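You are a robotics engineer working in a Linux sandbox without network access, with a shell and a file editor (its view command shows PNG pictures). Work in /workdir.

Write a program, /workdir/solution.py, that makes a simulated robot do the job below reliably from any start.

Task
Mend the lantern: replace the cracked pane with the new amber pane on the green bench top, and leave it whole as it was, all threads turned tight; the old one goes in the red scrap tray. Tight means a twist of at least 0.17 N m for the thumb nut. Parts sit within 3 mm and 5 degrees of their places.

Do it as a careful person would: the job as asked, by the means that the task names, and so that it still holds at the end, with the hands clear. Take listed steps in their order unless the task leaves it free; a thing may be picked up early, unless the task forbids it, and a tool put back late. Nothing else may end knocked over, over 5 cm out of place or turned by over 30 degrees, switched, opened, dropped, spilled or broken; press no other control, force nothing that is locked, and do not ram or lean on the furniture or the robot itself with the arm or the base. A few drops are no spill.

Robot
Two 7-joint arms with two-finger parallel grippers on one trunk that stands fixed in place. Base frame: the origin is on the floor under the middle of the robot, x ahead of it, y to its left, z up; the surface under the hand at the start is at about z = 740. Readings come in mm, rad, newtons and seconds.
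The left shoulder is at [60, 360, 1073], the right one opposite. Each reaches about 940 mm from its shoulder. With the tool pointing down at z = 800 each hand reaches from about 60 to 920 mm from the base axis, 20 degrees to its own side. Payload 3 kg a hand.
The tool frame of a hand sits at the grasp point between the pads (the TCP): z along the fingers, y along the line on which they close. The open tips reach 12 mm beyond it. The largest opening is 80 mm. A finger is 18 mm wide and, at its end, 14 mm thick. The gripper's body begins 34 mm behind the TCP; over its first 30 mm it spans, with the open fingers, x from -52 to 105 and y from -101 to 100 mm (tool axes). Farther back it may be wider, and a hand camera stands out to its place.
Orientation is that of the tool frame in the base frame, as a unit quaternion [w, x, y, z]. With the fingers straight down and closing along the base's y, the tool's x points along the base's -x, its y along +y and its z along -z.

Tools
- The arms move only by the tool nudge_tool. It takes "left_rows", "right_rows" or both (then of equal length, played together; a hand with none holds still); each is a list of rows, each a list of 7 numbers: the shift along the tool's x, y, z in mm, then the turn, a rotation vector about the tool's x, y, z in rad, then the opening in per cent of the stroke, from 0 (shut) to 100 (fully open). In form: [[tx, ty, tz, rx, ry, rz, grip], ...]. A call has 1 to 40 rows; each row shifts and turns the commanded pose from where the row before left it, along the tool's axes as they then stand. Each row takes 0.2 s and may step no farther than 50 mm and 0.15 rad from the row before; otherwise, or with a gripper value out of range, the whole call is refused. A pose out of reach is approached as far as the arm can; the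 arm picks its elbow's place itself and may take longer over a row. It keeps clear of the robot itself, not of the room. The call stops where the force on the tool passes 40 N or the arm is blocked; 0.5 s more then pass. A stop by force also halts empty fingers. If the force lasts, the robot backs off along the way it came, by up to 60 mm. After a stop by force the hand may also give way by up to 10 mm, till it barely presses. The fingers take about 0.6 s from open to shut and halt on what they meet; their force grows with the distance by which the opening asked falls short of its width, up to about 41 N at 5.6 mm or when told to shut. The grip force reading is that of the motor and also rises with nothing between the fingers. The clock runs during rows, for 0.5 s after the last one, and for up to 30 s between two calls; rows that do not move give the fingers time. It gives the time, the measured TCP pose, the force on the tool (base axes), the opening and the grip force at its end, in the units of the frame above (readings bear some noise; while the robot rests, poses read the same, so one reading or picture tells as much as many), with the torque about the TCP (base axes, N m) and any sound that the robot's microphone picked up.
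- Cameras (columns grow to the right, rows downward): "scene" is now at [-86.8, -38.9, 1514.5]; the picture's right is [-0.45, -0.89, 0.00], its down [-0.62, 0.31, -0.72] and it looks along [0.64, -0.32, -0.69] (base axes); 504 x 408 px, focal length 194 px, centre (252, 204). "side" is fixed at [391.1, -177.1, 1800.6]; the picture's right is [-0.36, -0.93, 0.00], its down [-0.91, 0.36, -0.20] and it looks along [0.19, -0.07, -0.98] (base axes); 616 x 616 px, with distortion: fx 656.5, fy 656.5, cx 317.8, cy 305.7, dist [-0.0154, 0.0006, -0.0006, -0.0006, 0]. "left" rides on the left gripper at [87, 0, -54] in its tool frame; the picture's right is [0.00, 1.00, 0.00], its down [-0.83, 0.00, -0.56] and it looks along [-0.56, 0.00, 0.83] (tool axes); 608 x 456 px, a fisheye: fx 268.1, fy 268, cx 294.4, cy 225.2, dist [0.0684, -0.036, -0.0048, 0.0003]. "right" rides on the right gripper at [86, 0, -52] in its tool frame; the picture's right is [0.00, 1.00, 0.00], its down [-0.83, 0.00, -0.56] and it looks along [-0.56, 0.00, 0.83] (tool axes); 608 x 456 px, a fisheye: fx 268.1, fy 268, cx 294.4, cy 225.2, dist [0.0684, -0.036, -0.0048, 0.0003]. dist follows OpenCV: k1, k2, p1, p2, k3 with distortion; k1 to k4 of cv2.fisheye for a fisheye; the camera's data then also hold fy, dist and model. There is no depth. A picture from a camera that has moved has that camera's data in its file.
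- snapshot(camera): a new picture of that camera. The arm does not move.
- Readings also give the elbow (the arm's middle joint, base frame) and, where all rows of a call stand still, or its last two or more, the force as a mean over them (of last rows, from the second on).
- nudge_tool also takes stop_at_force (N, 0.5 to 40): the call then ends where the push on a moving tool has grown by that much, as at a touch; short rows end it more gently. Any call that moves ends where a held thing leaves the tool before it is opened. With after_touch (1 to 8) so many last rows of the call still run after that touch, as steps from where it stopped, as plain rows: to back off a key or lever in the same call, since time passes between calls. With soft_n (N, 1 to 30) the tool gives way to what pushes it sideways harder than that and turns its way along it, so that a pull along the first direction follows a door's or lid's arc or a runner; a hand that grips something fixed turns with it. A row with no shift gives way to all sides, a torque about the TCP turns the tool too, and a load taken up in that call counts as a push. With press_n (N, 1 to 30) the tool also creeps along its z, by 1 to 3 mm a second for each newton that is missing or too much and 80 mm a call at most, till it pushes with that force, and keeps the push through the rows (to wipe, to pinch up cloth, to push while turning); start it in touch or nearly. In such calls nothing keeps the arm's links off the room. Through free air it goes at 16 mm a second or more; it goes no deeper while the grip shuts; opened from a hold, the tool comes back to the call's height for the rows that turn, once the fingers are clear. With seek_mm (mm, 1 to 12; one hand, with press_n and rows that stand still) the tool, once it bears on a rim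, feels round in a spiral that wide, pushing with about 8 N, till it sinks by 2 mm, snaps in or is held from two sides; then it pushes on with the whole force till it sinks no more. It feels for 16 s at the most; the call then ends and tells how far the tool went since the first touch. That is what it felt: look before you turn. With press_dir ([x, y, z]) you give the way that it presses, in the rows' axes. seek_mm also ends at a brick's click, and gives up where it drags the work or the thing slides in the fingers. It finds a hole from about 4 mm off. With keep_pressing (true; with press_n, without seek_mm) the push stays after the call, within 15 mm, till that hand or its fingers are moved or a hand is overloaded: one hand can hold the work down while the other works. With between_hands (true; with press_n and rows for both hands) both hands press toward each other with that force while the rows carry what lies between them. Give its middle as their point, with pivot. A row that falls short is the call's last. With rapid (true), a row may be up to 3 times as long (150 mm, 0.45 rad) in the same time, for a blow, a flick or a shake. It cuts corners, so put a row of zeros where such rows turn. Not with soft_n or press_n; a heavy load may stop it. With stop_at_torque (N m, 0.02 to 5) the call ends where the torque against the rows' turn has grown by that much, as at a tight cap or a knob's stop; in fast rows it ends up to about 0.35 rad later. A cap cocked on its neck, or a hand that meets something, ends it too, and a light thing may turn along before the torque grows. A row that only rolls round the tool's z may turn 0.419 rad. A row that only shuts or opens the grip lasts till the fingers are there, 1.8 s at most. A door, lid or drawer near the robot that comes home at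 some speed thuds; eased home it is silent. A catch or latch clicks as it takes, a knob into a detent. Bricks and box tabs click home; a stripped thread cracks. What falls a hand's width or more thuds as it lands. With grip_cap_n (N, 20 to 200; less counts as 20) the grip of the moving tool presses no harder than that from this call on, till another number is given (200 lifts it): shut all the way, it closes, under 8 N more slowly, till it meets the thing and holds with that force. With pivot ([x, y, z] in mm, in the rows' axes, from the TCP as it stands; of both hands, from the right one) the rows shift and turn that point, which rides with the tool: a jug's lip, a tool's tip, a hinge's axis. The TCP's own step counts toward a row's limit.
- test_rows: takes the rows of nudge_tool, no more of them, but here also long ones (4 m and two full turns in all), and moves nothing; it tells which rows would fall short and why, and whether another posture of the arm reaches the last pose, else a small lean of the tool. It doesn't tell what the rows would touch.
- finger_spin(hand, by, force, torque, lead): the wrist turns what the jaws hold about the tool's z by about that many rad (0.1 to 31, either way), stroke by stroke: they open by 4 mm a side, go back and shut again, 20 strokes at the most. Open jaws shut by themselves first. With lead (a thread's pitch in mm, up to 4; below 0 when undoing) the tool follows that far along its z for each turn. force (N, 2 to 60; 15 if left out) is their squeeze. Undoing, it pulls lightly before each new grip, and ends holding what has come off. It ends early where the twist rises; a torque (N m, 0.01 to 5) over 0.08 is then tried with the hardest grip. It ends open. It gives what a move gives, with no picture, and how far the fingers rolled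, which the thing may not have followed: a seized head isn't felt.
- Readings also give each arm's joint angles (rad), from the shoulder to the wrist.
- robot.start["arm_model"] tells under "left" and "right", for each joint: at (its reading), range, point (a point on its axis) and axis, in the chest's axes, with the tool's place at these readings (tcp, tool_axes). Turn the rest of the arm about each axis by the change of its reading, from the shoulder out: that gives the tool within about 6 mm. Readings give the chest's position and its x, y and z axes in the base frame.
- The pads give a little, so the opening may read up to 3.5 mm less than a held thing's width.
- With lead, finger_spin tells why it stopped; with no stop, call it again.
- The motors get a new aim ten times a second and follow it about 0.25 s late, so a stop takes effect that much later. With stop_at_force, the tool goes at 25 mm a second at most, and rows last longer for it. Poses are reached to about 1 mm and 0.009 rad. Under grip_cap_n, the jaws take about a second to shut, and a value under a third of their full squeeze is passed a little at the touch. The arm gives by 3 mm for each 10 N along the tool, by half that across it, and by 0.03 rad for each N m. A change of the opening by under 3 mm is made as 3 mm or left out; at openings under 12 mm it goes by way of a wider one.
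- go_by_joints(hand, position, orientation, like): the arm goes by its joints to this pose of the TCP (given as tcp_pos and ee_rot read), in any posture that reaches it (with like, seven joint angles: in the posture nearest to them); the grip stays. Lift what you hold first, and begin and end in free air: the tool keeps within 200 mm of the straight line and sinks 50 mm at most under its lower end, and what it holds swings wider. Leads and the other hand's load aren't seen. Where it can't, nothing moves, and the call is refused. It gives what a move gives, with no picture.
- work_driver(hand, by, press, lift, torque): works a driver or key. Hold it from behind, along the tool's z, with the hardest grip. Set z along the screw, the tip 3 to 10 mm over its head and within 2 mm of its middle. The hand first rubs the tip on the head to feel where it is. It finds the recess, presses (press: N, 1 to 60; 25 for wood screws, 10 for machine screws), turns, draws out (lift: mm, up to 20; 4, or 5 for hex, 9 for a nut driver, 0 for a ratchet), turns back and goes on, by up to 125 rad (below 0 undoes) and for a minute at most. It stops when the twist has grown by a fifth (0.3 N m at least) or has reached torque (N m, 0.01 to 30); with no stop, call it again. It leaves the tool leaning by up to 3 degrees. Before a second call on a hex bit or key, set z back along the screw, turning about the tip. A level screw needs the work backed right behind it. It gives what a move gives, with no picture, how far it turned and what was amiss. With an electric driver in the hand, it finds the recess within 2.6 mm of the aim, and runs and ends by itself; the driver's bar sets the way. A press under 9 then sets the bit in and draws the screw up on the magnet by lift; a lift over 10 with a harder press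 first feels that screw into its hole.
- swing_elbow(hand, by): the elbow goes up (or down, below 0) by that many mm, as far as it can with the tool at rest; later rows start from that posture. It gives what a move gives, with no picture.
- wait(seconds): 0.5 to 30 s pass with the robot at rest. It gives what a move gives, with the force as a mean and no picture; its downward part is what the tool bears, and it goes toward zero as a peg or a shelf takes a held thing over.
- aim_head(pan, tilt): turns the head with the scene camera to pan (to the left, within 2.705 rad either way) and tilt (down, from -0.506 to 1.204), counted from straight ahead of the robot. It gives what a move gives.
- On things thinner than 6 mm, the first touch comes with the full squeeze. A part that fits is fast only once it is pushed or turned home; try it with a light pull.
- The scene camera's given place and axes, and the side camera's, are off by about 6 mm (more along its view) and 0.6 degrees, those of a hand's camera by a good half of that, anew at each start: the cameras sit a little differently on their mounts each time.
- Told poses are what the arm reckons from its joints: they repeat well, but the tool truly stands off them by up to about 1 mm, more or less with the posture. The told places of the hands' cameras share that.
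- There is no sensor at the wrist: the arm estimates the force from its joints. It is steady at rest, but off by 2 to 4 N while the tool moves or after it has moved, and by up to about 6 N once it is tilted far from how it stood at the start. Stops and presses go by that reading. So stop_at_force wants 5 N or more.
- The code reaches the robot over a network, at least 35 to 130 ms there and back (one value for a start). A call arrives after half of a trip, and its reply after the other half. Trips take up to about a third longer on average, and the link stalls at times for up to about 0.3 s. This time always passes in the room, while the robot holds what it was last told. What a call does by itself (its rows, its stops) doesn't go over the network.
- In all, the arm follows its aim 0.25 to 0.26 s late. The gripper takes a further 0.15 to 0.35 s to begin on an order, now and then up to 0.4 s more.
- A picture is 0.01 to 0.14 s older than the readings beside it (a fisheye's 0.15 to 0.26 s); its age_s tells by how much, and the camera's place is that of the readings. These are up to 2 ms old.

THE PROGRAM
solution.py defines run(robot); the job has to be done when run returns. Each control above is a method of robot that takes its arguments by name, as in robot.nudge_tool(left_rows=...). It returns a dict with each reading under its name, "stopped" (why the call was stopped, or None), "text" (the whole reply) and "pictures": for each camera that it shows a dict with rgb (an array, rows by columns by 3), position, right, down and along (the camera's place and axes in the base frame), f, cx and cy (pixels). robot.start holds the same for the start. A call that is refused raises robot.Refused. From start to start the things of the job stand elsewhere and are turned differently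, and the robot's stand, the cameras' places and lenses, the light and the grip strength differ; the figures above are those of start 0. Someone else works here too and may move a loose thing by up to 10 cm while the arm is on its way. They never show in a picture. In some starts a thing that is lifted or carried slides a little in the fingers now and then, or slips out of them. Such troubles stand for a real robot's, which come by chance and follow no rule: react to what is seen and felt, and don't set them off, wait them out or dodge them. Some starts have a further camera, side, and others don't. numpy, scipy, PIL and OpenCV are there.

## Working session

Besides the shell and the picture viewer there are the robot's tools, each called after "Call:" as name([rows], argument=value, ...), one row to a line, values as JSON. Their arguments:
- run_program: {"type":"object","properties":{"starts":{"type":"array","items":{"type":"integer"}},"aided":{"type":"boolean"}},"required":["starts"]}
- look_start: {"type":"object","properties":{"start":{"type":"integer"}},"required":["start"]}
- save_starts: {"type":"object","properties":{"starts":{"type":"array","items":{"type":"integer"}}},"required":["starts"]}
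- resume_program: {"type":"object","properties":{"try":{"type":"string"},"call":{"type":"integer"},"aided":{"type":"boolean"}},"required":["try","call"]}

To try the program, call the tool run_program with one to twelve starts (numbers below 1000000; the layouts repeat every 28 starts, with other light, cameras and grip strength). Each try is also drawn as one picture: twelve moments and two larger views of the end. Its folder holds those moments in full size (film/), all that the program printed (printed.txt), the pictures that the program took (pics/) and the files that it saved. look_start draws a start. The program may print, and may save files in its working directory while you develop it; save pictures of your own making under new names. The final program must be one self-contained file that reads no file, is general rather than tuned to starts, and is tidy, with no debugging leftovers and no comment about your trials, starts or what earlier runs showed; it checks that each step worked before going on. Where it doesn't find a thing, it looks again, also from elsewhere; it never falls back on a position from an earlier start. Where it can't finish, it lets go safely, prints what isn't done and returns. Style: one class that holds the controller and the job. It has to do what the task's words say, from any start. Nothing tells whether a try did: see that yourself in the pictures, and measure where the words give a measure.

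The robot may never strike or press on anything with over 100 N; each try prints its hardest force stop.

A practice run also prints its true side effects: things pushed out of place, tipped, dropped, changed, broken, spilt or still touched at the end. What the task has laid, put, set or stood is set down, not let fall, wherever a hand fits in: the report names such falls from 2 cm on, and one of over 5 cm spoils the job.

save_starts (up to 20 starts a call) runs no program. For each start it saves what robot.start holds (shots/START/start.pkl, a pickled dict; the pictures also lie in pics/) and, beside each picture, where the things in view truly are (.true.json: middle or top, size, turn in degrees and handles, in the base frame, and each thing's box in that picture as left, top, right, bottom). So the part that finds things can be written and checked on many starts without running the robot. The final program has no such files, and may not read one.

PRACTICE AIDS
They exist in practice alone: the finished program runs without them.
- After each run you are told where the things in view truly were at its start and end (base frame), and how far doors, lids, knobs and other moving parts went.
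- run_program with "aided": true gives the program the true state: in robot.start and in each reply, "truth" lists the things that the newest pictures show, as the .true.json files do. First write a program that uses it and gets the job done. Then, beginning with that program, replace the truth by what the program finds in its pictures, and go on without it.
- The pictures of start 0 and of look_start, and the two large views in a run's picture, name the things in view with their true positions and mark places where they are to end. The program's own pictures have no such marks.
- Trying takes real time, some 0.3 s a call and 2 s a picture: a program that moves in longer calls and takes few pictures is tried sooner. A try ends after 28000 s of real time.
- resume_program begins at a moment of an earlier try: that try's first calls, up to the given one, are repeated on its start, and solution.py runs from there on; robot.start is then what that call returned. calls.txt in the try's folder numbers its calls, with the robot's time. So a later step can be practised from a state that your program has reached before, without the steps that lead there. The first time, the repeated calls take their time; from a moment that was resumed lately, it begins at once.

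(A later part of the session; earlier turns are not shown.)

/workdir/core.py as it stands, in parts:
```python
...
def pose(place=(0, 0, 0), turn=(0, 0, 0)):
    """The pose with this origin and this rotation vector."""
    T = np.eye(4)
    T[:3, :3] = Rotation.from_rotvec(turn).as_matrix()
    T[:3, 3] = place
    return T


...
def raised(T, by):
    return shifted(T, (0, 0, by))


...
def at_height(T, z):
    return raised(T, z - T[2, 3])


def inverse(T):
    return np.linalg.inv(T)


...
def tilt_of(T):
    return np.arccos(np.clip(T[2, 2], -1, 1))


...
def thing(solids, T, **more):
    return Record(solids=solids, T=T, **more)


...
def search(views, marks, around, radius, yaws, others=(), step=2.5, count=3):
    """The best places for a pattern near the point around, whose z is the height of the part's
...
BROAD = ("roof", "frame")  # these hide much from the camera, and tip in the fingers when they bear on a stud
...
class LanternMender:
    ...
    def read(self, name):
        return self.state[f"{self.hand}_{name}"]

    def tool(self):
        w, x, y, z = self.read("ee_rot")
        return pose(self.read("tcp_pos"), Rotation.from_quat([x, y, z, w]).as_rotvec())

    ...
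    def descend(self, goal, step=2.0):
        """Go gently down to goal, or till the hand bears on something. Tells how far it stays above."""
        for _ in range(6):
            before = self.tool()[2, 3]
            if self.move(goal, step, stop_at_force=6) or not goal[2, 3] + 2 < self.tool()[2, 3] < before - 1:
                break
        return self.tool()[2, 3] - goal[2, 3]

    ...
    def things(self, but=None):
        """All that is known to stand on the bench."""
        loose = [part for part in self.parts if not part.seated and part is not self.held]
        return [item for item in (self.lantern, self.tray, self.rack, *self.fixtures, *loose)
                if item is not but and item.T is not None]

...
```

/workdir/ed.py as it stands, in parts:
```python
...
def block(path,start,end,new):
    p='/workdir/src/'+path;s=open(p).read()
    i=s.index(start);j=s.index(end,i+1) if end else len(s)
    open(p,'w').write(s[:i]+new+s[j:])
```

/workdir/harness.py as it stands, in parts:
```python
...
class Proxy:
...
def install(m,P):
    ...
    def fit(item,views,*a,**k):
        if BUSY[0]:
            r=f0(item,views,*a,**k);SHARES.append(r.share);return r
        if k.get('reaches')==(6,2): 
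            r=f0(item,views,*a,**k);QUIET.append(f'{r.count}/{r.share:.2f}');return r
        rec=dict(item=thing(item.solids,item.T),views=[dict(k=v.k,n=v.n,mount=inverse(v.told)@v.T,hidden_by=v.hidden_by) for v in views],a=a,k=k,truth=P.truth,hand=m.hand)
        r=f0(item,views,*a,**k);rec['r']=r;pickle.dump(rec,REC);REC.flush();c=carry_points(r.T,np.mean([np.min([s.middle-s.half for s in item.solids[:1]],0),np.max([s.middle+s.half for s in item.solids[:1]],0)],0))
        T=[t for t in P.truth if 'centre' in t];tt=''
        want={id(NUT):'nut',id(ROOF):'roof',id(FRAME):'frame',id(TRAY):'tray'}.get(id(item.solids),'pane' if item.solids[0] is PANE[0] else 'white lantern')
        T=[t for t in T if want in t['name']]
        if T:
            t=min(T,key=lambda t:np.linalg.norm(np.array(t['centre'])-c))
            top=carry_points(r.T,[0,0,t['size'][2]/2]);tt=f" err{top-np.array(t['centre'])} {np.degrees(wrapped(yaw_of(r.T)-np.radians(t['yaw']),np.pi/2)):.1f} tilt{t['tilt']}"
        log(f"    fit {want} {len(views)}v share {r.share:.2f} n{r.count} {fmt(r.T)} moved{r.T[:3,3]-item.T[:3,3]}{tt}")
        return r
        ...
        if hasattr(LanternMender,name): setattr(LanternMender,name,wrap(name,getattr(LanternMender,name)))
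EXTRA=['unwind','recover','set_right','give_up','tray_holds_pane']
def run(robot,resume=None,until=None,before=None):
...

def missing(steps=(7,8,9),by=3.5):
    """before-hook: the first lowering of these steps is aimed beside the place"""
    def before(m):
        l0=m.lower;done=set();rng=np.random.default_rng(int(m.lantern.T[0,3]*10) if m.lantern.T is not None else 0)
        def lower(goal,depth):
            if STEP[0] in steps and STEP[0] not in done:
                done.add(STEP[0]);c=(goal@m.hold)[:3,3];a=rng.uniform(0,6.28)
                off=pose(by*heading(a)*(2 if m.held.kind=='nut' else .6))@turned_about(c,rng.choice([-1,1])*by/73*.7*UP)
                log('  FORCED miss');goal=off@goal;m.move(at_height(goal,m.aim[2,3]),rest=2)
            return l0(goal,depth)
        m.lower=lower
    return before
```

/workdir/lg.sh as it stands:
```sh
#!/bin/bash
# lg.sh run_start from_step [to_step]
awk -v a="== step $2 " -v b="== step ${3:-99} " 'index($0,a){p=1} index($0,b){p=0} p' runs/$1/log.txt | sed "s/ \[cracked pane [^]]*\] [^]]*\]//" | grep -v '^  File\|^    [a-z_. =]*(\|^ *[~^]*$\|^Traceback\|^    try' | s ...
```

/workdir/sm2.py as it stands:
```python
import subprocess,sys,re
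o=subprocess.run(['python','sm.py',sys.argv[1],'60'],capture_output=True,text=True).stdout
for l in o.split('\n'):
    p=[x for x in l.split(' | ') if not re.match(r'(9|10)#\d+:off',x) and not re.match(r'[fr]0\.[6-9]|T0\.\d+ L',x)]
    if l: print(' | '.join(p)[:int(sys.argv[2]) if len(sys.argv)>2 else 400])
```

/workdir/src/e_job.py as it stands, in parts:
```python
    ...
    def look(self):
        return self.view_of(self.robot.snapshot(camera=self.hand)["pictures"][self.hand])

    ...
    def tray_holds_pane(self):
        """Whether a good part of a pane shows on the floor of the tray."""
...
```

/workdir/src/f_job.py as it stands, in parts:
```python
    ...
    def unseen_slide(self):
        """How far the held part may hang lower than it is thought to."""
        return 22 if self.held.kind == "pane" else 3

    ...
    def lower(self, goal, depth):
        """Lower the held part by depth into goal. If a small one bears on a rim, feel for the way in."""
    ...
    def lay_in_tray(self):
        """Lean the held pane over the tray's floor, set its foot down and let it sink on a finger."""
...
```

```bash
cd /workdir && W=190 ./lg.sh 066_start210 7 8 | sed 's/ q7 .*E\[[^]]*\]//' | tail -n +12 | head -48; echo; W=170 ./lg.sh 066_start203 7 8 | sed 's/ q7 .*E\[[^]]*\]//' | grep -A9 'hold \[' | grep -v 'snap\|> l' | tail -n +9 | head -60
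```

```text
 > seat
  #174 [392] 31  p[553.7, -261.3, 908.4] F[0.1, 1.3, 1.1] Mz0.15 w23.4
  #175 snap
 > check_hold 
    fit frame 1v share 0.80 n223 (538.0,-211.2,893.8 107.0 tilt0.2) moved[-0.47  0.38 -0.29] err[ 0.04 -0.18  0.79] -0.0 tilt1
    hold [ 0.48 52.5  14.52] [-0.0, -0.003, 1.567]
    fit white lantern 1v share 0.70 n214 (538.4,-212.1,740.0 107.1) moved[ 0.16 -0.42  0.  ] err[ 0.38 -0.11  0.  ] 0.1
  #176 [393] 2  p[554.6, -261.4, 897.5] F[0.6, 1.1, 2.3] Mz-0.11 w23.4
  #177 [394] 2  p[554.5, -261.3, 897.6] F[0.3, 1.0, 2.3] Mz-0.07 w23.4
  #178 [395] 2  p[554.0, -262.3, 897.3] F[-0.1, 1.4, 1.2] Mz0.07 w23.4
  FORCED miss
  #179 [396] 3  p[553.9, -263.6, 897.2] F[-1.6, 0.7, 1.0] Mz0.06 w23.4
 > lower  
  #180 [398] 8 SF p[554.8, -263.2, 882.6] F[-0.1, -1.5, 4.5] Mz0.05 w23.4
  #181 [400] 5 SF p[555.1, -263.4, 873.9] F[1.0, -1.0, 3.8] Mz-0.02 w23.4 row 4: force
  #182 [401] 3 SF p[554.9, -263.6, 873.7] F[0.0, -0.7, 2.2] Mz-0.11 w23.8 row 2: force
  #183 [402] 11 SF p[554.8, -263.6, 873.7] F[-0.4, -1.4, 1.5] Mz0.02 w23.8 row 3: force
 < lower False
  #184 [404] 8  p[553.4, -262.7, 933.9] F[0.8, 0.2, -5.7] Mz-0.02 w23.4
 > park
  #185 [410] 23  p[691.8, -496.3, 885.6] F[-1.8, 4.2, 4.3] Mz-0.14 w23.4 heard: thud, thud stops so far: 1, the hardest at 
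EXC RuntimeError('the arm met something on its way') put_on seat park set_down travel follow
 > give_up
 > park
  #186 [412] 7  p[693.4, -497.4, 884.9] F[0.7, 1.3, 4.2] Mz0.03 w23.4 stops so far: 2, the hardest at 40 N row 2: the force
 > seat
  #187 [417] 21  p[554.1, -261.0, 905.4] F[1.0, -0.5, 1.1] Mz0.0 w23.4 stops so far: 2, the hardest at 40 N
    HELD off [-0.41 -0.13 -3.93] tilt 17 0
  #188 snap
 > check_hold 
    fit frame 1v share 0.07 n20 (539.2,-210.7,890.9 106.4 tilt0.3) moved[ 0.81  0.14 -0.03] err[1.22 0.28 3.9 ] -0.6 tilt17
    fit frame 1v share 0.09 n25 (538.6,-211.7,890.7 107.1 tilt2.3) moved[ 0.19 -0.77 -0.25] err[ 0.49 -0.39  3.67] 0.1 tilt17
    fit frame 1v share 0.13 n35 (535.9,-211.5,887.7 108.7 tilt1.9) moved[-2.46 -0.64  0.74] err[-1.86 -0.46  0.67] 1.7 tilt17
    fit frame 1v share 0.07 n22 (537.7,-210.6,881.4 108.2 tilt1.0) moved[-0.71  0.27 -1.48] err[-0.25  0.29 -5.55] 1.2 tilt17
    fit frame 1v share 0.12 n36 (538.6,-210.7,879.1 108.6 tilt1.1) moved[0.17 0.15 0.14] err[ 0.67  0.3  -7.93] 1.6 tilt17
    fit frame 1v share 0.12 n33 (545.6,-209.1,891.3 101.7 tilt0.7) moved[2.12 0.48 0.39] err[7.61 1.99 4.29] -5.3 tilt17
    fit frame 1v share 0.13 n36 (542.0,-209.8,887.7 102.4 tilt1.3) moved[-1.48 -0.2   0.77] err[3.86 1.12 0.67] -4.6 tilt17
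    fit frame 1v share 0.11 n33 (543.3,-209.7,881.9 102.3 tilt1.7) moved[-0.14 -0.11 -1.  ] err[ 5.5   1.44 -5.11] -4.7 tilt17
    fit frame 1v share 0.11 n33 (542.9,-210.1,880.5 101.6 tilt2.5) moved[-0.59 -0.48  1.56] err[ 5.13  1.12 -6.55] -5.4 tilt17
    fit frame 1v share 0.09 n26 (534.5,-212.7,890.3 112.0 tilt2.0) moved[ 1.06  0.   -0.69] err[-3.34 -1.49  3.26] 5.0 tilt17
    fit frame 1v share 0.11 n31 (533.0,-213.4,888.3 112.8 tilt2.7) moved[-0.5  -0.71  1.39] err[-4.81 -2.18  1.34] 5.8 tilt17
    fit frame 1v share 0.10 n29 (533.5,-212.6,882.8 111.8 tilt2.0) moved[ 0.02  0.11 -0.16] err[-4.29 -1.52 -4.21] 4.8 tilt17
    fit frame 1v share 0.15 n44 (532.1,-213.7,880.0 112.0 tilt2.3) moved[-1.36 -1.02  1.05] err[-5.69 -2.53 -6.99] 5.0 tilt17
    fit frame 1v share 0.08 n22 (542.7,-209.5,889.9 108.1 tilt18.9) moved[ 0.17  0.18 -1.47] err[2.5  0.91 2.56] 1.1 tilt17
    fit frame 1v share 0.10 n28 (543.6,-209.2,887.8 108.3 tilt18.0) moved[1.05 0.4  0.38] err[3.49 1.16 0.45] 1.3 tilt17
    fit frame 1v share 0.09 n27 (542.7,-209.5,883.3 107.2 tilt15.7) moved[ 0.15  0.16 -0.12] err[ 2.87  0.96 -3.97] 0.2 tilt17
    fit frame 1v share 0.10 n25 (543.5,-209.4,879.7 107.6 tilt19.2) moved[0.99 0.28 0.31] err[ 3.31  0.98 -7.67] 0.6 tilt17
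    fit frame 1v share 0.10 n28 (540.8,-209.9,890.7 107.8 tilt8.9) moved[ 0.29  0.38 -0.27] err[1.78 0.67 3.65] 0.8 tilt17

  #183 [420] 6  p[377.4, -133.9, 934.5] F[1.2, 0.8, -1.6] Mz-0.07 w23.5
--
    hold [ -0.35 -52.63  13.82] [-0.01, 0.016, -3.14]
  #186 [426] 5 SF p[584.5, -342.2, 762.8] F[0.9, -0.7, 0.3] Mz0.02 w23.5
  #187 [428] 7 SF p[584.4, -342.3, 753.7] F[-0.2, -0.1, 0.4] Mz-0.12 w23.5 row 7: force
  #188 [429] 2 SF p[584.6, -342.3, 753.6] F[0.5, -0.7, -0.8] Mz0.02 w23.5 row 2: force
  #189 [430] 1  p[584.7, -342.3, 753.6] F[1.2, -0.8, 0.1] Mz-0.13 w41.5
  #190 [432] 6  p[584.4, -342.8, 788.3] F[1.5, -0.2, -1.0] Mz-0.02 w41.5
    fit frame 1v share 0.83 n275 (621.6,-379.4,739.4 45.0 tilt0.2) moved[-0.47 -0.29  0.  ] err[-0.41 -0.4  -0.56] -0.0
 > set_right the frame
--
    hold [ -0.34 -52.57  12.89] [-0.002, 0.005, -3.139]
    fit white lantern 1v share 0.57 n164 (421.0,-165.4,740.0 50.4) moved[0.71 0.07 0.  ] err[ 0.04 -1.4   0.  ] 0.4
  #200 [446] 2  p[380.4, -132.9, 896.5] F[0.9, 0.6, -0.5] Mz0.05 w23.5
  #201 [448] 9 SF p[380.4, -132.3, 886.0] F[0.7, 1.1, -0.1] Mz-0.08 w23.5 row 8: force
  #202 [449] 3 SF p[380.6, -132.9, 885.3] F[1.2, 0.2, -0.6] Mz-0.04 w23.5 row 3: force
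 < lower False
  #203 [451] 6  p[380.1, -133.0, 932.7] F[1.2, 0.9, -2.5] Mz-0.14 w23.5
 > park
  #204 [455] 16  p[583.8, -343.1, 784.0] F[2.5, 0.5, 0.1] Mz-0.02 w23.5
--
    hold [ -0.41 -52.57  13.1 ] [0.001, -0.005, 3.141]
  #206 [457] 5 SF p[584.6, -342.9, 762.3] F[2.0, -0.3, 2.4] Mz0.07 w23.5
  #207 [459] 7 SF p[584.5, -342.2, 752.7] F[1.0, -1.3, 2.2] Mz-0.09 w23.5 row 7: force
  #208 [460] 2 SF p[585.0, -342.0, 752.7] F[1.1, -1.2, 1.6] Mz-0.04 w23.5 row 2: force
  #209 [462] 1  p[584.7, -343.0, 752.6] F[1.5, -0.7, 1.1] Mz-0.04 w41.5
  #210 [463] 6  p[584.5, -342.6, 787.1] F[2.1, -0.5, -0.7] Mz-0.1 w41.5
    fit frame 1v share 0.81 n272 (621.3,-380.3,739.6 44.7 tilt0.2) moved[-0.92 -1.17  0.  ] err[ 0.32 -0.25 -0.4 ] -0.3
 > set_right the frame
--
    hold [  0.7  -52.43  14.49] [0.009, 0.004, -3.134]
    fit white lantern 1v share 0.53 n154 (420.3,-166.0,740.0 50.8) moved[-0.71 -0.59  0.  ] err[-0.67 -0.99  0.  ] 0.8
    search white 0.26@416,-165,740/51 0.17@354,-248,740/51 0.16@446,-190,740/68
    fit white lantern 1v share 0.53 n154 (420.4,-166.0,740.0 50.8) moved[ 4.31 -0.59  0.  ] err[-0.65 -0.99  0.  ] 0.8
    fit white lantern 1v share 0.29 n84 (354.2,-246.6,740.0 50.5) moved[0.65 1.35 0.  ] err[-66.81 -81.55   0.  ] 0.5
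    fit white lantern 1v share 0.17 n48 (445.1,-189.1,740.0 68.6) moved[-0.91  1.31  0.  ] err[ 24.13 -24.09   0.  ] 18.6
  #221 [478] 2  p[379.8, -132.7, 897.9] F[0.9, -0.2, 0.1] Mz-0.11 w23.2
  #222 [480] 9 SF p[380.0, -131.8, 887.7] F[1.4, -2.0, 1.3] Mz-0.02 w23.2 row 7: force
  #223 [481] 4 SF p[380.5, -132.2, 887.3] F[2.4, -1.9, 1.4] Mz-0.07 w23.2 row 3: force
--
    hold [  0.4  -52.28  14.2 ] [0.011, 0.003, -3.138]
  #227 [490] 5 SF p[584.3, -343.4, 763.2] F[-0.3, 0.0, 1.0] Mz-0.04 w23.2
  #228 [492] 7 SF p[584.4, -343.5, 754.1] F[0.5, -0.9, -1.0] Mz-0.09 w23.2 row 7: force
  #229 [493] 3 SF p[584.6, -343.2, 754.1] F[0.0, -1.1, 0.1] Mz-0.07 w23.2 row 3: force
  #230 [494] 1  p[584.5, -343.1, 754.1] F[-0.2, -0.9, -0.2] Mz-0.05 w42.2
  #231 [496] 6  p[583.7, -342.5, 789.0] F[0.8, -0.6, 0.6] Mz-0.06 w42.2
    fit frame 1v share 0.81 n272 (621.0,-380.4,739.7 45.0 tilt0.1) moved[-0.18  0.06  0.  ] err[ 0.02 -0.43 -0.25] -0.0
 > set_right the frame
--
    hold [ -0.36 -52.26  13.56] [-0.003, 0.01, -3.14]
    fit white lantern 1v share 0.57 n160 (420.1,-165.9,740.0 51.0) moved[-0.23  0.12  0.  ] err[-0.89 -0.87  0.  ] 1.0
  #241 [509] 2  p[378.8, -133.5, 897.0] F[1.6, -0.4, 0.6] Mz-0.09 w23.5
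  #242 [511] 9 SF p[379.4, -133.4, 886.9] F[1.1, -2.1, 1.8] Mz-0.09 w23.5 row 7: force
  #243 [513] 4 SF p[378.9, -133.5, 881.1] F[3.4, -0.5, 0.9] Mz-0.1 w23.5
  #244 [514] 5 SF p[378.8, -133.5, 859.0] F[2.2, -0.9, 0.6] Mz-0.02 w23.5
  #245 [516] 4 SF p[378.9, -133.0, 853.2] F[0.8, -1.2, 2.5] Mz0.06 w23.5 row 4: force
 < lower True
```

```bash
cd /workdir && cat > e31.py <<'E'
from ed import *
block('e_job.py','    def check_hold(self, view):','    def tray_holds_pane(','''    def fit_held(self, view, T, play, reaches):
        """Fit the held part, beginning at T; play is along and about the tool's axes."""
        bare = Record(**{**vars(view), "hidden_by": view.hidden_by[:1]})
        play = np.multiply(play, (1, 1, 1, *[self.held.kind in BROAD] * 3))
        return fit(thing(self.held.solids, T), [bare], self.things(), play, reaches, self.tool())

    def check_hold(self, view):
        """See how the part sits in the fingers: as it was grasped, unless it has clearly slid or turned."""
        if self.held.kind == "pane":  # it is seen edge-on, which tells too little
            return
        found = self.fit_held(view, self.tool() @ self.hold, (1.5, 0.3, 0.5, 0.008, 0.01, 0.02), (5, 3, 2, 2))
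        if found.share < 0.7:
            turns = [(0, 0, 0)]
            if self.held.kind in BROAD:
                turns += [(0, 0, 0.1), (0, 0, -0.1), (0, 0.15, 0), (0, -0.15, 0)]
            starts = [raised(self.tool() @ pose(turn=turn) @ self.hold, -by) for turn in turns for by in (0, 4, 8, 12)]
            slid = max((self.fit_held(view, T, (2, 0.3, 2, 0.03, 0.05, 0.02), (8, 5, 3, 2, 2)) for T in starts),
                       key=lambda other: other.share)
            found = slid if slid.share > found.share + 0.15 else found
        if found.share > 0.35:
            view.hidden_by[1].T, self.hold = found.T, inverse(self.tool()) @ found.T

    def has_tipped(self):
        """Whether the held part has turned in the fingers since it was last seen there."""
        found = self.fit_held(self.look(), self.tool() @ self.hold, (0.5, 0.3, 0.5, 0.02, 0.02, 0.01), (5, 3, 2, 2))
        return found.share < 0.35 or abs(tilt_of(found.T) - tilt_of(self.tool() @ self.hold)) > 0.04

''')
block('f_job.py','    def lower(self, goal, depth):','    def lay_in_tray(','''    def lower(self, goal, depth):
        """Lower the held part by depth into goal. If a small one bears on a rim, feel for the way in.
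        A broad one would tip and wedge on a stud, so it goes on only if it has slipped over both."""
        broad = self.held.kind in BROAD
        entered = raised(goal, depth - 5 if broad else max(depth - 7, -1))
        bears = self.descend(entered) > 3
        if broad and (bears or self.has_tipped()):
            return False
        if bears:
            self.play([self.aim] * 3, press_n=8, seek_mm=4)
            if self.tool()[2, 3] > entered[2, 3] + 3:
                return False
            goal = at_height(self.aim, goal[2, 3])
        if self.aim[2, 3] > goal[2, 3] + 8:
            self.descend(raised(goal, 5), step=5)
        return self.descend(raised(goal, -2)) < 1.5 + self.unseen_slide()

''')
E
python e31.py && ./build.sh && python - <<'E'
s=open('/workdir/harness.py').read()
s=s.replace("def missing(steps=(7,8,9),by=3.5):","def missing(steps=(7,8,9),by=3.5,times=1):").replace("done=set();rng=np.random.default_rng(int(m.lantern.T[0,3]*10) if m.lantern.T is not None else 0)","done=[];rng=np.random.default_rng(int(abs(m.robot.start['right_tcp_pos'][0])*100+abs(m.robot.start['left_tcp_pos'][1])*7))")
s=s.replace("STEP[0] in steps and STEP[0] not in done:\n                done.add(STEP[0])","STEP[0] in steps and done.count(STEP[0])<times:\n                done.append(STEP[0])")
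s=s.replace("EXTRA=['unwind',","EXTRA=['has_tipped','unwind',")
s=s.replace("""        if k.get('reaches')==(6,2): ""","""        if len(a)==4 and a[2]==(8,5,3,2,2): return f0(item,views,*a,**k)
        if k.get('reaches')==(6,2): """)
open('/workdir/harness.py','w').write(s)
E
cat > solution.py <<'E'
import sys;sys.path.insert(0,"/workdir")
import harness
def run(robot):
    harness.run(robot,until=8,before=harness.missing(steps=(7,8),by=2.0,times=3))
E
```

```text
(no output)
```

Call:
run_program(starts=[217,218,219,221,222,223], aided=true)

```text
start 217: the program ran to its end; ended at 565 s after 296 calls; force stops 0; side effects: none; picture: runs/067_start217/film.png
truly, at the start (base frame, mm): white lantern middle [588.0, -133.0, 807.0], turned -29.0 degrees; amber pane middle [543.0, -108.0, 795.0], turned 61.0 degrees; amber pane middle [620.0, -505.0, 791.0], turned -90.0 degrees; lantern frame middle [588.0, -133.0, 847.0], turned -29.0 degrees; lantern roof middle [588.0, -133.0, 878.0], turned -29.0 degrees; thumb nut middle [518.0, -153.0, 871.0], turned -29.0 degrees; thumb nut middle [659.0, -114.0, 871.0], turned -29.0 degrees; cracked pane middle [563.0, -179.0, 795.0], turned -29.0 degrees; red scrap tray top [491.0, -456.0, 744.0], turned -126.0 degrees; red scrap tray middle [491.0, -456.0, 752.0], turned -126.0 degrees
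truly, at the end (base frame, mm): white lantern middle [586.0, -135.0, 807.0], turned -27.0 degrees; amber pane middle [540.0, -112.0, 795.0], turned 63.0 degrees; amber pane middle [562.0, -181.0, 795.0], turned -27.0 degrees; lantern frame middle [586.0, -134.0, 847.0], turned -26.0 degrees; lantern roof middle [585.0, -135.0, 878.0], turned -27.0 degrees; thumb nut middle [580.0, -284.0, 751.0], turned 74.0 degrees; thumb nut middle [517.0, -255.0, 751.0], turned -146.0 degrees; cracked pane middle [492.0, -455.0, 746.0], turned -21.0 degrees; red scrap tray top [491.0, -456.0, 744.0], turned -126.0 degrees; leaflet middle [795.0, -50.0, 885.0], turned -95.0 degrees; red scrap tray middle [491.0, -456.0, 752.0], turned -126.0 degrees
The lantern is mended.

start 218: the program ran to its end; ended at 602 s after 300 calls; force stops 0; side effects: none; picture: runs/067_start218/film.png
truly, at the start (base frame, mm): white lantern middle [440.0, -191.0, 807.0], turned -88.0 degrees; amber pane middle [438.0, -139.0, 795.0], turned 2.0 degrees; amber pane middle [441.0, -243.0, 795.0], turned 2.0 degrees; amber pane middle [570.0, -505.0, 791.0], turned -90.0 degrees; lantern frame middle [440.0, -191.0, 847.0], turned -88.0 degrees; lantern roof middle [440.0, -191.0, 878.0], turned -88.0 degrees; thumb nut middle [386.0, -141.0, 871.0], turned -88.0 degrees; thumb nut middle [493.0, -242.0, 871.0], turned -88.0 degrees; cracked pane middle [388.0, -193.0, 795.0], turned -88.0 degrees; red scrap tray top [448.0, -467.0, 744.0], turned -14.0 degrees; leaflet middle [703.0, -61.0, 885.0], turned -79.0 degrees; red scrap tray middle [448.0, -467.0, 752.0], turned -14.0 degrees
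truly, at the end (base frame, mm): white lantern middle [438.0, -191.0, 807.0], turned -88.0 degrees; amber pane middle [490.0, -189.0, 795.0], turned -88.0 degrees; amber pane middle [436.0, -138.0, 795.0], turned 2.0 degrees; amber pane middle [440.0, -243.0, 795.0], turned 2.0 degrees; amber pane middle [386.0, -192.0, 795.0], turned 92.0 degrees; lantern frame middle [600.0, -358.0, 747.0], turned -124.0 degrees; lantern roof middle [415.0, -7.0, 764.0], turned -90.0 degrees; thumb nut middle [496.0, -327.0, 751.0], turned 30.0 degrees; thumb nut middle [431.0, -328.0, 751.0], turned 51.0 degrees; cracked pane middle [447.0, -471.0, 746.0], turned -179.0 degrees; red scrap tray top [449.0, -470.0, 744.0], turned -14.0 degrees; red scrap tray middle [449.0, -470.0, 752.0], turned -14.0 degrees
Stopped: the frame can't be grasped. Not done: put on the frame, put on the roof.

start 219: the program ran to its end; ended at 598 s after 292 calls; force stops 1, the hardest at 40 N; side effects: none; picture: runs/067_start219/film.png
truly, at the start (base frame, mm): white lantern middle [447.0, -340.0, 807.0], turned -122.0 degrees; amber pane middle [491.0, -368.0, 795.0], turned -122.0 degrees; amber pane middle [474.0, -296.0, 795.0], turned -32.0 degrees; amber pane middle [420.0, -385.0, 795.0], turned -32.0 degrees; amber pane middle [570.0, -555.0, 791.0], turned -90.0 degrees; lantern frame middle [447.0, -340.0, 847.0], turned -122.0 degrees; lantern roof middle [447.0, -340.0, 878.0], turned -122.0 degrees; thumb nut middle [430.0, -269.0, 871.0], turned -122.0 degrees; thumb nut middle [464.0, -412.0, 871.0], turned -122.0 degrees; cracked pane middle [403.0, -313.0, 795.0], turned -122.0 degrees; red scrap tray top [430.0, -570.0, 744.0], turned -90.0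 degrees; red scrap tray middle [430.0, -570.0, 752.0], turned -90.0 degrees; leaflet middle [713.0, -162.0, 885.0], turned -99.0 degrees
truly, at the end (base frame, mm): white lantern middle [442.0, -339.0, 807.0], turned -121.0 degrees; amber pane middle [487.0, -366.0, 795.0], turned -121.0 degrees; amber pane middle [470.0, -294.0, 795.0], turned -31.0 degrees; amber pane middle [415.0, -383.0, 795.0], turned -31.0 degrees; amber pane middle [399.0, -311.0, 795.0], turned 59.0 degrees; lantern frame middle [442.0, -338.0, 847.0], turned -121.0 degrees; lantern roof middle [443.0, -339.0, 878.0], turned -121.0 degrees; thumb nut middle [374.0, -141.0, 751.0], turned -41.0 degrees; thumb nut middle [359.0, -205.0, 751.0], turned -76.0 degrees; cracked pane middle [432.0, -563.0, 746.0], turned 164.0 degrees; red scrap tray top [430.0, -570.0, 744.0], turned -90.0 degrees; red scrap tray middle [430.0, -570.0, 752.0], turned -90.0 degrees; leaflet middle [713.0, -162.0, 885.0], turned -99.0 degrees
The lantern is mended.

start 221: the program ran to its end; ended at 528 s after 249 calls; force stops 0; side effects: none; picture: runs/067_start221/film.png
truly, at the start (base frame, mm): white lantern middle [425.0, -257.0, 807.0], turned -140.0 degrees; amber pane middle [458.0, -297.0, 795.0], turned -140.0 degrees; amber pane middle [385.0, -290.0, 795.0], turned -50.0 degrees; amber pane middle [520.0, -605.0, 791.0], turned -90.0 degrees; lantern frame middle [425.0, -257.0, 847.0], turned -140.0 degrees; lantern roof middle [425.0, -257.0, 878.0], turned -140.0 degrees; thumb nut middle [432.0, -183.0, 871.0], turned -140.0 degrees; thumb nut middle [418.0, -330.0, 871.0], turned -140.0 degrees; cracked pane middle [392.0, -217.0, 795.0], turned -140.0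 degrees; red scrap tray top [380.0, -620.0, 744.0], turned -90.0 degrees; red scrap tray middle [380.0, -620.0, 752.0], turned -90.0 degrees; leaflet middle [673.0, -138.0, 885.0], turned -79.0 degrees
truly, at the end (base frame, mm): white lantern middle [422.0, -254.0, 807.0], turned -142.0 degrees; amber pane middle [454.0, -295.0, 795.0], turned -142.0 degrees; amber pane middle [381.0, -286.0, 795.0], turned -52.0 degrees; amber pane middle [389.0, -213.0, 795.0], turned 38.0 degrees; lantern frame middle [422.0, -253.0, 847.0], turned -142.0 degrees; lantern roof middle [422.0, -254.0, 878.0], turned -142.0 degrees; thumb nut middle [530.0, -105.0, 751.0], turned -100.0 degrees; thumb nut middle [417.0, -424.0, 751.0], turned -136.0 degrees; cracked pane middle [381.0, -623.0, 746.0], turned 164.0 degrees; red scrap tray top [380.0, -620.0, 744.0], turned -90.0 degrees; leaflet middle [673.0, -138.0, 885.0], turned -79.0 degrees; red scrap tray middle [380.0, -620.0, 752.0], turned -90.0 degrees
The lantern is mended.

start 222: the program ran to its end; ended at 602 s after 309 calls; force stops 0; side effects: none; picture: runs/067_start222/film.png
truly, at the start (base frame, mm): white lantern middle [591.0, 123.0, 807.0], turned -80.0 degrees; amber pane middle [642.0, 132.0, 795.0], turned -80.0 degrees; amber pane middle [582.0, 175.0, 795.0], turned 10.0 degrees; amber pane middle [599.0, 72.0, 795.0], turned 10.0 degrees; amber pane middle [866.0, -60.0, 791.0], turned -45.0 degrees; lantern frame middle [591.0, 123.0, 847.0], turned -80.0 degrees; lantern roof middle [591.0, 123.0, 878.0], turned -80.0 degrees; thumb nut middle [531.0, 166.0, 871.0], turned -80.0 degrees; thumb nut middle [650.0, 81.0, 871.0], turned -80.0 degrees; cracked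 pane middle [539.0, 115.0, 795.0], turned -80.0 degrees; red scrap tray top [718.0, -108.0, 744.0], turned 179.0 degrees; leaflet middle [667.0, 392.0, 885.0], turned -49.0 degrees; red scrap tray middle [718.0, -108.0, 752.0], turned 179.0 degrees
truly, at the end (base frame, mm): white lantern middle [589.0, 125.0, 807.0], turned -80.0 degrees; amber pane middle [641.0, 133.0, 795.0], turned -80.0 degrees; amber pane middle [598.0, 74.0, 795.0], turned 9.0 degrees; amber pane middle [538.0, 117.0, 795.0], turned -80.0 degrees; lantern frame middle [588.0, 125.0, 847.0], turned -80.0 degrees; lantern roof middle [588.0, 125.0, 878.0], turned -80.0 degrees; thumb nut middle [567.0, 258.0, 751.0], turned -2.0 degrees; thumb nut middle [455.0, 115.0, 751.0], turned 101.0 degrees; cracked pane middle [718.0, -100.0, 746.0], turned -16.0 degrees; red scrap tray top [719.0, -104.0, 744.0], turned 179.0 degrees; leaflet middle [667.0, 392.0, 885.0], turned -49.0 degrees; red scrap tray middle [719.0, -104.0, 752.0], turned 179.0 degrees
The lantern is mended.

start 223: the program ran to its end; ended at 619 s after 316 calls; force stops 0; side effects: none; picture: runs/067_start223/film.png
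truly, at the start (base frame, mm): white lantern middle [586.0, -203.0, 807.0], turned -22.0 degrees; amber pane middle [538.0, -184.0, 795.0], turned 68.0 degrees; amber pane middle [620.0, -505.0, 791.0], turned -90.0 degrees; lantern frame middle [586.0, -203.0, 847.0], turned -22.0 degrees; lantern roof middle [586.0, -203.0, 878.0], turned -22.0 degrees; thumb nut middle [518.0, -232.0, 871.0], turned -22.0 degrees; thumb nut middle [654.0, -174.0, 871.0], turned -22.0 degrees; cracked pane middle [566.0, -251.0, 795.0], turned -22.0 degrees; red scrap tray top [484.0, -415.0, 744.0], turned 152.0 degrees; red scrap tray middle [484.0, -415.0, 752.0], turned 152.0 degrees; leaflet middle [784.0, -89.0, 885.0], turned -92.0 degrees
truly, at the end (base frame, mm): white lantern middle [586.0, -203.0, 807.0], turned -19.0 degrees; amber pane middle [537.0, -187.0, 795.0], turned 71.0 degrees; amber pane middle [569.0, -253.0, 795.0], turned -19.0 degrees; lantern frame middle [586.0, -204.0, 847.0], turned -19.0 degrees; lantern roof middle [585.0, -203.0, 878.0], turned -18.0 degrees; thumb nut middle [434.0, -243.0, 751.0], turned 73.0 degrees; thumb nut middle [449.0, -179.0, 751.0], turned 130.0 degrees; cracked pane middle [478.0, -427.0, 746.0], turned -28.0 degrees; red scrap tray top [484.0, -415.0, 744.0], turned 152.0 degrees; leaflet middle [784.0, -89.0, 885.0], turned -92.0 degrees; red scrap tray middle [484.0, -415.0, 752.0], turned 152.0 degrees
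The lantern is mended.
```

```bash
cd /workdir; cat > t51.py <<'E'
import glob,re,sys
for f in sorted(glob.glob(f'runs/{sys.argv[1]}_start*/log.txt')):
    t=open(f).read();out=[]
    for b in t.split('== step ')[1:]:
        if b[0] not in '78': continue
        pre=b.split(' > lower')
        for p,l in zip(pre,pre[1:]):
            l,_,rest=l.partition(' < lower ');z=re.findall(r'p\[\S+ \S+ (\S+)\]',l)
            m=re.search(r'has_tipped.*?share (\S+) n\d+ \(\S+ \S+ tilt(\S+)\).* tilt(\d+)\n < has_tipped (\w)',l,re.S)
            out.append(f"{b[0]}{'f' if 'FORCED' in p[-400:] else ''}:{'ok' if rest.startswith('True') else 'X'} z{z[-1][:3]}"+(f' s{m[1]} t{m[2]}/{m[3]}{m[4]}' if m else ''))
    print(f[9:17],' | '.join(out))
E
python t51.py 067; python sm2.py 067 250 | sed 's/ | [78]#[0-9]*:lowerF//g'
```

```text
start217 7f:X z865 s0.90 t1.5/1F | 7f:X z886 | 7f:X z887 | 7:ok z853 s0.91 t0.2/0F | 8f:ok z895 s0.63 t0.1/1F
start218 7f:X z886 | 7f:X z885 | 7f:X z887
start219 7f:X z858 s0.81 t1.7/2F | 7f:X z887 | 7f:X z887 | 7:ok z852 s0.80 t0.3/0F | 8f:X z912 s0.87 t3.9/4T | 8f:ok z895 s0.79 t2.3/2F
start221 7f:ok z853 s0.87 t0.2/1F | 8f:X z919 | 8f:X z917 s0.83 t1.7/2F | 8f:ok z895 s0.83 t2.4/2F
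start222 7f:X z886 | 7f:X z887 | 7f:X z867 s0.81 t1.4/1F | 7:ok z854 s0.86 t0.1/0F | 8f:X z914 | 8f:ok z896 s0.67 t2.4/3F
start223 7f:X z886 | 7f:X z886 | 7f:X z887 | 7:ok z853 s0.91 t0.2/0F | 8f:X z912 s0.75 t3.5/4T | 8f:ok z896 s0.53 t2.2/2F
start217 p1.00
start218 p0.51 | 7#206:off [ 0.56 -0.28 -5.25] tilt 1 1 | 7#243:Astray('the frame slipped out of the fingers') put_on seat travel | f0.14 | 7#260:frame z747 e1.3 t0/0 q1.7 | 7#298:("the frame can't be gras
start219 4#127:STOP40 | p0.81
start221 p0.82 | 8#191:off [ 0.52 -1.02 -4.12] tilt 1 0 | 8#212:off [ 0.77 -1.33 -3.73] tilt 0 0
start222 T0.55 L0.55 | p0.44
start223 p0.73
```

```bash
cd /workdir && ls && W=230 ./lg.sh 067_start218 7 8 | sed 's/ q7 .*E\[[^]]*\]//' | tail -70
```

```text
__pycache__
build.sh
core.py
dev.py
drop.py
dv.py
e1.py
e10.py
e11.py
e12.py
e13.py
e14.py
e15.py
e16.py
e17.py
e18.py
e19.py
e2.py
e20.py
e21.py
e22.py
e23.py
e24.py
e25.py
e26.py
e27.py
e28.py
e29.py
e3.py
e30.py
e31.py
e4.py
e5.py
e6.py
e7.py
e8.py
e9.py
ed.py
ev.sh
fallback_044.py
fits.py
harness.py
layouts.py
lg.sh
mont.py
mv.py
my
pics
probe.py
pv.py
rs.sh
runs
see.py
shots
show.py
sm.py
sm2.py
solution.py
src
src_035
src_055
src_061
start0
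stub.py
summ.py
t1.py
t10.py
t11.py
t12.py
t13.py
t14.py
t15.py
t16.py
t17.py
t18.py
t19.py
t2.py
t20.py
t21.py
t22.py
t23.py
t24.py
t3.py
t30.py
t31.py
t32.py
t33.py
t34.py
t35.py
t36.py
t37.py
t38.py
t39.py
t4.py
t40.py
t41.py
t42.py
t43.py
t44.py
t45.py
t46.py
t47.py
t48.py
t49.py
t5.py
t50.py
t51.py
t6.py
t7.py
t8.py
t9.py
tq.py
tq2.py
tq3.py
tw.py
tw2.py
twist.py
xlib.py
xp.py
  #247 [519] 15  p[600.3, -313.9, 1040.4] F[0.6, 0.7, -0.8] Mz0.08 w41.6
  #248 snap
  #249 [525] 25  p[605.0, -373.3, 1040.2] F[2.1, 1.1, 0.0] Mz0.06 w41.6
  #250 snap
  #251 [529] 15  p[635.4, -349.7, 1040.2] F[0.9, 0.5, -1.4] Mz0.11 w41.6
  #252 snap
    fit white lantern 4v share 0.65 n1203 (437.3,-190.1,740.0 91.9) moved[-0.06  0.43  0.  ] err[-0.66  0.85  0.  ] -0.1
    sightings 4 [[599.0, -365.0, 764.0], [417.0, -183.0, 799.0]]
  #253 [536] 25  p[569.3, -364.1, 935.2] F[1.5, -0.4, 0.5] Mz0.11 w41.6
  #254 snap
  #255 [540] 15  p[594.7, -335.0, 935.3] F[2.1, 0.6, -0.5] Mz0.07 w41.6
  #256 snap
  #257 [546] 25  p[597.3, -394.3, 934.7] F[0.4, 1.9, -0.8] Mz0.12 w41.6
  #258 snap
  #259 [550] 15  p[628.2, -372.1, 935.4] F[1.1, -0.8, -0.5] Mz0.09 w41.6
  #260 snap
    SITS frame 4v 0.14 n64
    MADE frame 4 [598.8, -357.4, 747.0] -124 tilt0 seated0 best (1.7, 1.02) TRUE [([600.0, -358.0, 747.0], -124.0, 0)]
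== step 7 put on the frame call 260 t 550 real 550 cpu 58
 > set_right the frame
 > take the frame
  #261 [560] 10  p[569.9, -401.2, 788.8] F[0.4, 0.7, -0.5] Mz0.06 w41.6
  #262 snap
    fit frame 1v share 0.73 n240 (598.8,-357.7,740.0 -123.7) moved[ 0.03 -0.33  0.  ] err[-1.18  0.26  0.  ] 0.3
  #263 [561] 2  p[570.1, -401.3, 780.5] F[1.2, 1.0, -0.7] Mz0.17 w41.6
  #264 [562] 6 SF p[569.8, -401.2, 777.1] F[1.4, 0.7, 0.1] Mz-0.15 w41.6 row 3: force
  #265 [563] 5 SF p[569.8, -401.2, 777.2] F[1.3, -0.1, 0.9] Mz0.15 w41.8 row 2: force
  #266 [564] 1  p[569.7, -401.2, 788.4] F[1.4, 1.2, -1.2] Mz-0.08 w41.6
  #267 [565] 3  p[570.0, -401.3, 788.6] F[1.4, 1.1, -1.3] Mz-0.07 w41.6
  #268 snap
    fit frame 1v share 0.70 n234 (598.8,-357.8,740.0 -123.8) moved[ 0.02 -0.02  0.  ] err[-1.16  0.24  0.  ] 0.2
  #269 [566] 2  p[570.4, -401.2, 779.5] F[1.1, 0.9, -1.5] Mz0.07 w41.6
  #270 [567] 6 SF p[570.5, -400.8, 777.3] F[1.0, 0.4, 0.6] Mz0.1 w41.8 row 3: force
  #271 [568] 5 SF p[570.3, -400.8, 777.3] F[0.6, 1.0, 1.4] Mz0.12 w41.8 row 2: force
  #272 [569] 1  p[569.9, -401.1, 787.9] F[1.5, 0.5, -0.9] Mz0.06 w41.6
  #273 [570] 3  p[570.2, -401.0, 788.1] F[1.6, 1.0, -0.7] Mz0.02 w41.6
  #274 snap
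    fit frame 1v share 0.70 n229 (598.7,-357.8,740.0 -123.7) moved[-0.16 -0.04  0.  ] err[-1.32  0.2   0.  ] 0.3
  #275 [572] 2  p[569.8, -401.8, 780.2] F[0.7, 0.9, -0.8] Mz0.12 w41.6
  #276 [573] 2  p[569.1, -400.6, 780.0] F[2.2, 1.8, -0.6] Mz0.04 w41.6
  #277 [574] 2  p[570.0, -401.1, 780.0] F[2.7, 2.7, -0.8] Mz0.08 w41.6
  #278 [575] 6 SF p[570.0, -400.9, 777.2] F[0.8, 0.7, -0.2] Mz0.07 w41.8 row 2: force
  #279 [576] 5 SF p[570.0, -400.8, 777.2] F[0.7, 0.1, 0.9] Mz0.06 w41.8 row 2: force
  #280 [576] 1  p[569.7, -400.9, 788.3] F[1.8, 0.4, -1.5] Mz-0.05 w41.6
  #281 [578] 3  p[569.9, -400.8, 788.6] F[1.7, 0.1, -1.4] Mz-0.07 w41.6
  #282 snap
    fit frame 1v share 0.75 n250 (598.8,-357.4,740.0 -123.7) moved[0.16 0.38 0.  ] err[-1.16  0.58  0.  ] 0.3
  #283 [579] 2  p[570.0, -400.6, 780.0] F[0.8, 1.6, -0.4] Mz0.13 w41.6
  #284 [580] 6 SF p[570.0, -400.7, 777.3] F[0.9, 1.3, -0.2] Mz0.13 w41.8 row 3: force
  #285 [581] 5 SF p[569.8, -400.7, 777.2] F[1.5, 0.7, -0.6] Mz0.22 w41.8 row 2: force
  #286 [582] 1  p[570.3, -401.3, 788.7] F[1.7, 1.1, -0.4] Mz0.01 w41.6
  #287 [583] 3  p[570.5, -401.1, 788.7] F[1.9, 1.2, -0.4] Mz0.02 w41.6
  #288 snap
    fit frame 1v share 0.71 n237 (598.8,-357.6,740.0 -123.8) moved[-0.06 -0.16  0.  ] err[-1.21  0.42  0.  ] 0.2
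  #289 [584] 2  p[569.9, -400.7, 780.4] F[1.4, 1.1, -0.3] Mz0.25 w41.6
  #290 [585] 6 SF p[569.7, -400.8, 777.1] F[2.1, 1.1, -0.3] Mz0.01 w41.6 row 3: force
  #291 [586] 5 SF p[569.5, -400.8, 777.0] F[1.0, 1.1, -0.7] Mz0.0 w41.8 row 2: force
  #292 [587] 1  p[570.1, -401.5, 788.6] F[2.6, 0.1, -0.7] Mz0.03 w41.6
  #293 [588] 3  p[570.2, -401.3, 789.0] F[2.7, -0.3, -1.6] Mz0.01 w41.6
  #294 snap
    fit frame 1v share 0.71 n235 (598.7,-357.7,740.0 -123.7) moved[-0.07 -0.13  0.  ] err[-1.29  0.3   0.  ] 0.3
  #295 [589] 2  p[570.2, -401.1, 779.7] F[1.7, 2.0, 0.1] Mz0.15 w41.6
  #296 [591] 6 SF p[570.2, -401.0, 777.2] F[1.0, 1.4, 0.5] Mz0.13 w41.6 row 3: force
  #297 [592] 5 SF p[570.0, -401.0, 777.1] F[-0.1, 1.2, 2.0] Mz0.07 w41.8 row 2: force
  #298 [592] 1  p[569.8, -400.9, 789.3] F[1.4, 0.8, -0.9] Mz0.11 w41.6
EXC RuntimeError("the frame can't be grasped") put_on pick_up take
 > give_up
  #299 [595] 2 {'stop_at_force': 10} p[569.8, -400.6, 828.2] F[0.3, -0.6, -0.7] Mz0.03 w41.6
  #300 [602] 32  p[349.5, -329.1, 1119.1] F[0.5, 0.2, -1.1] Mz-0.03 w79.6
== end call 300 t 602 real 589 cpu 60
```

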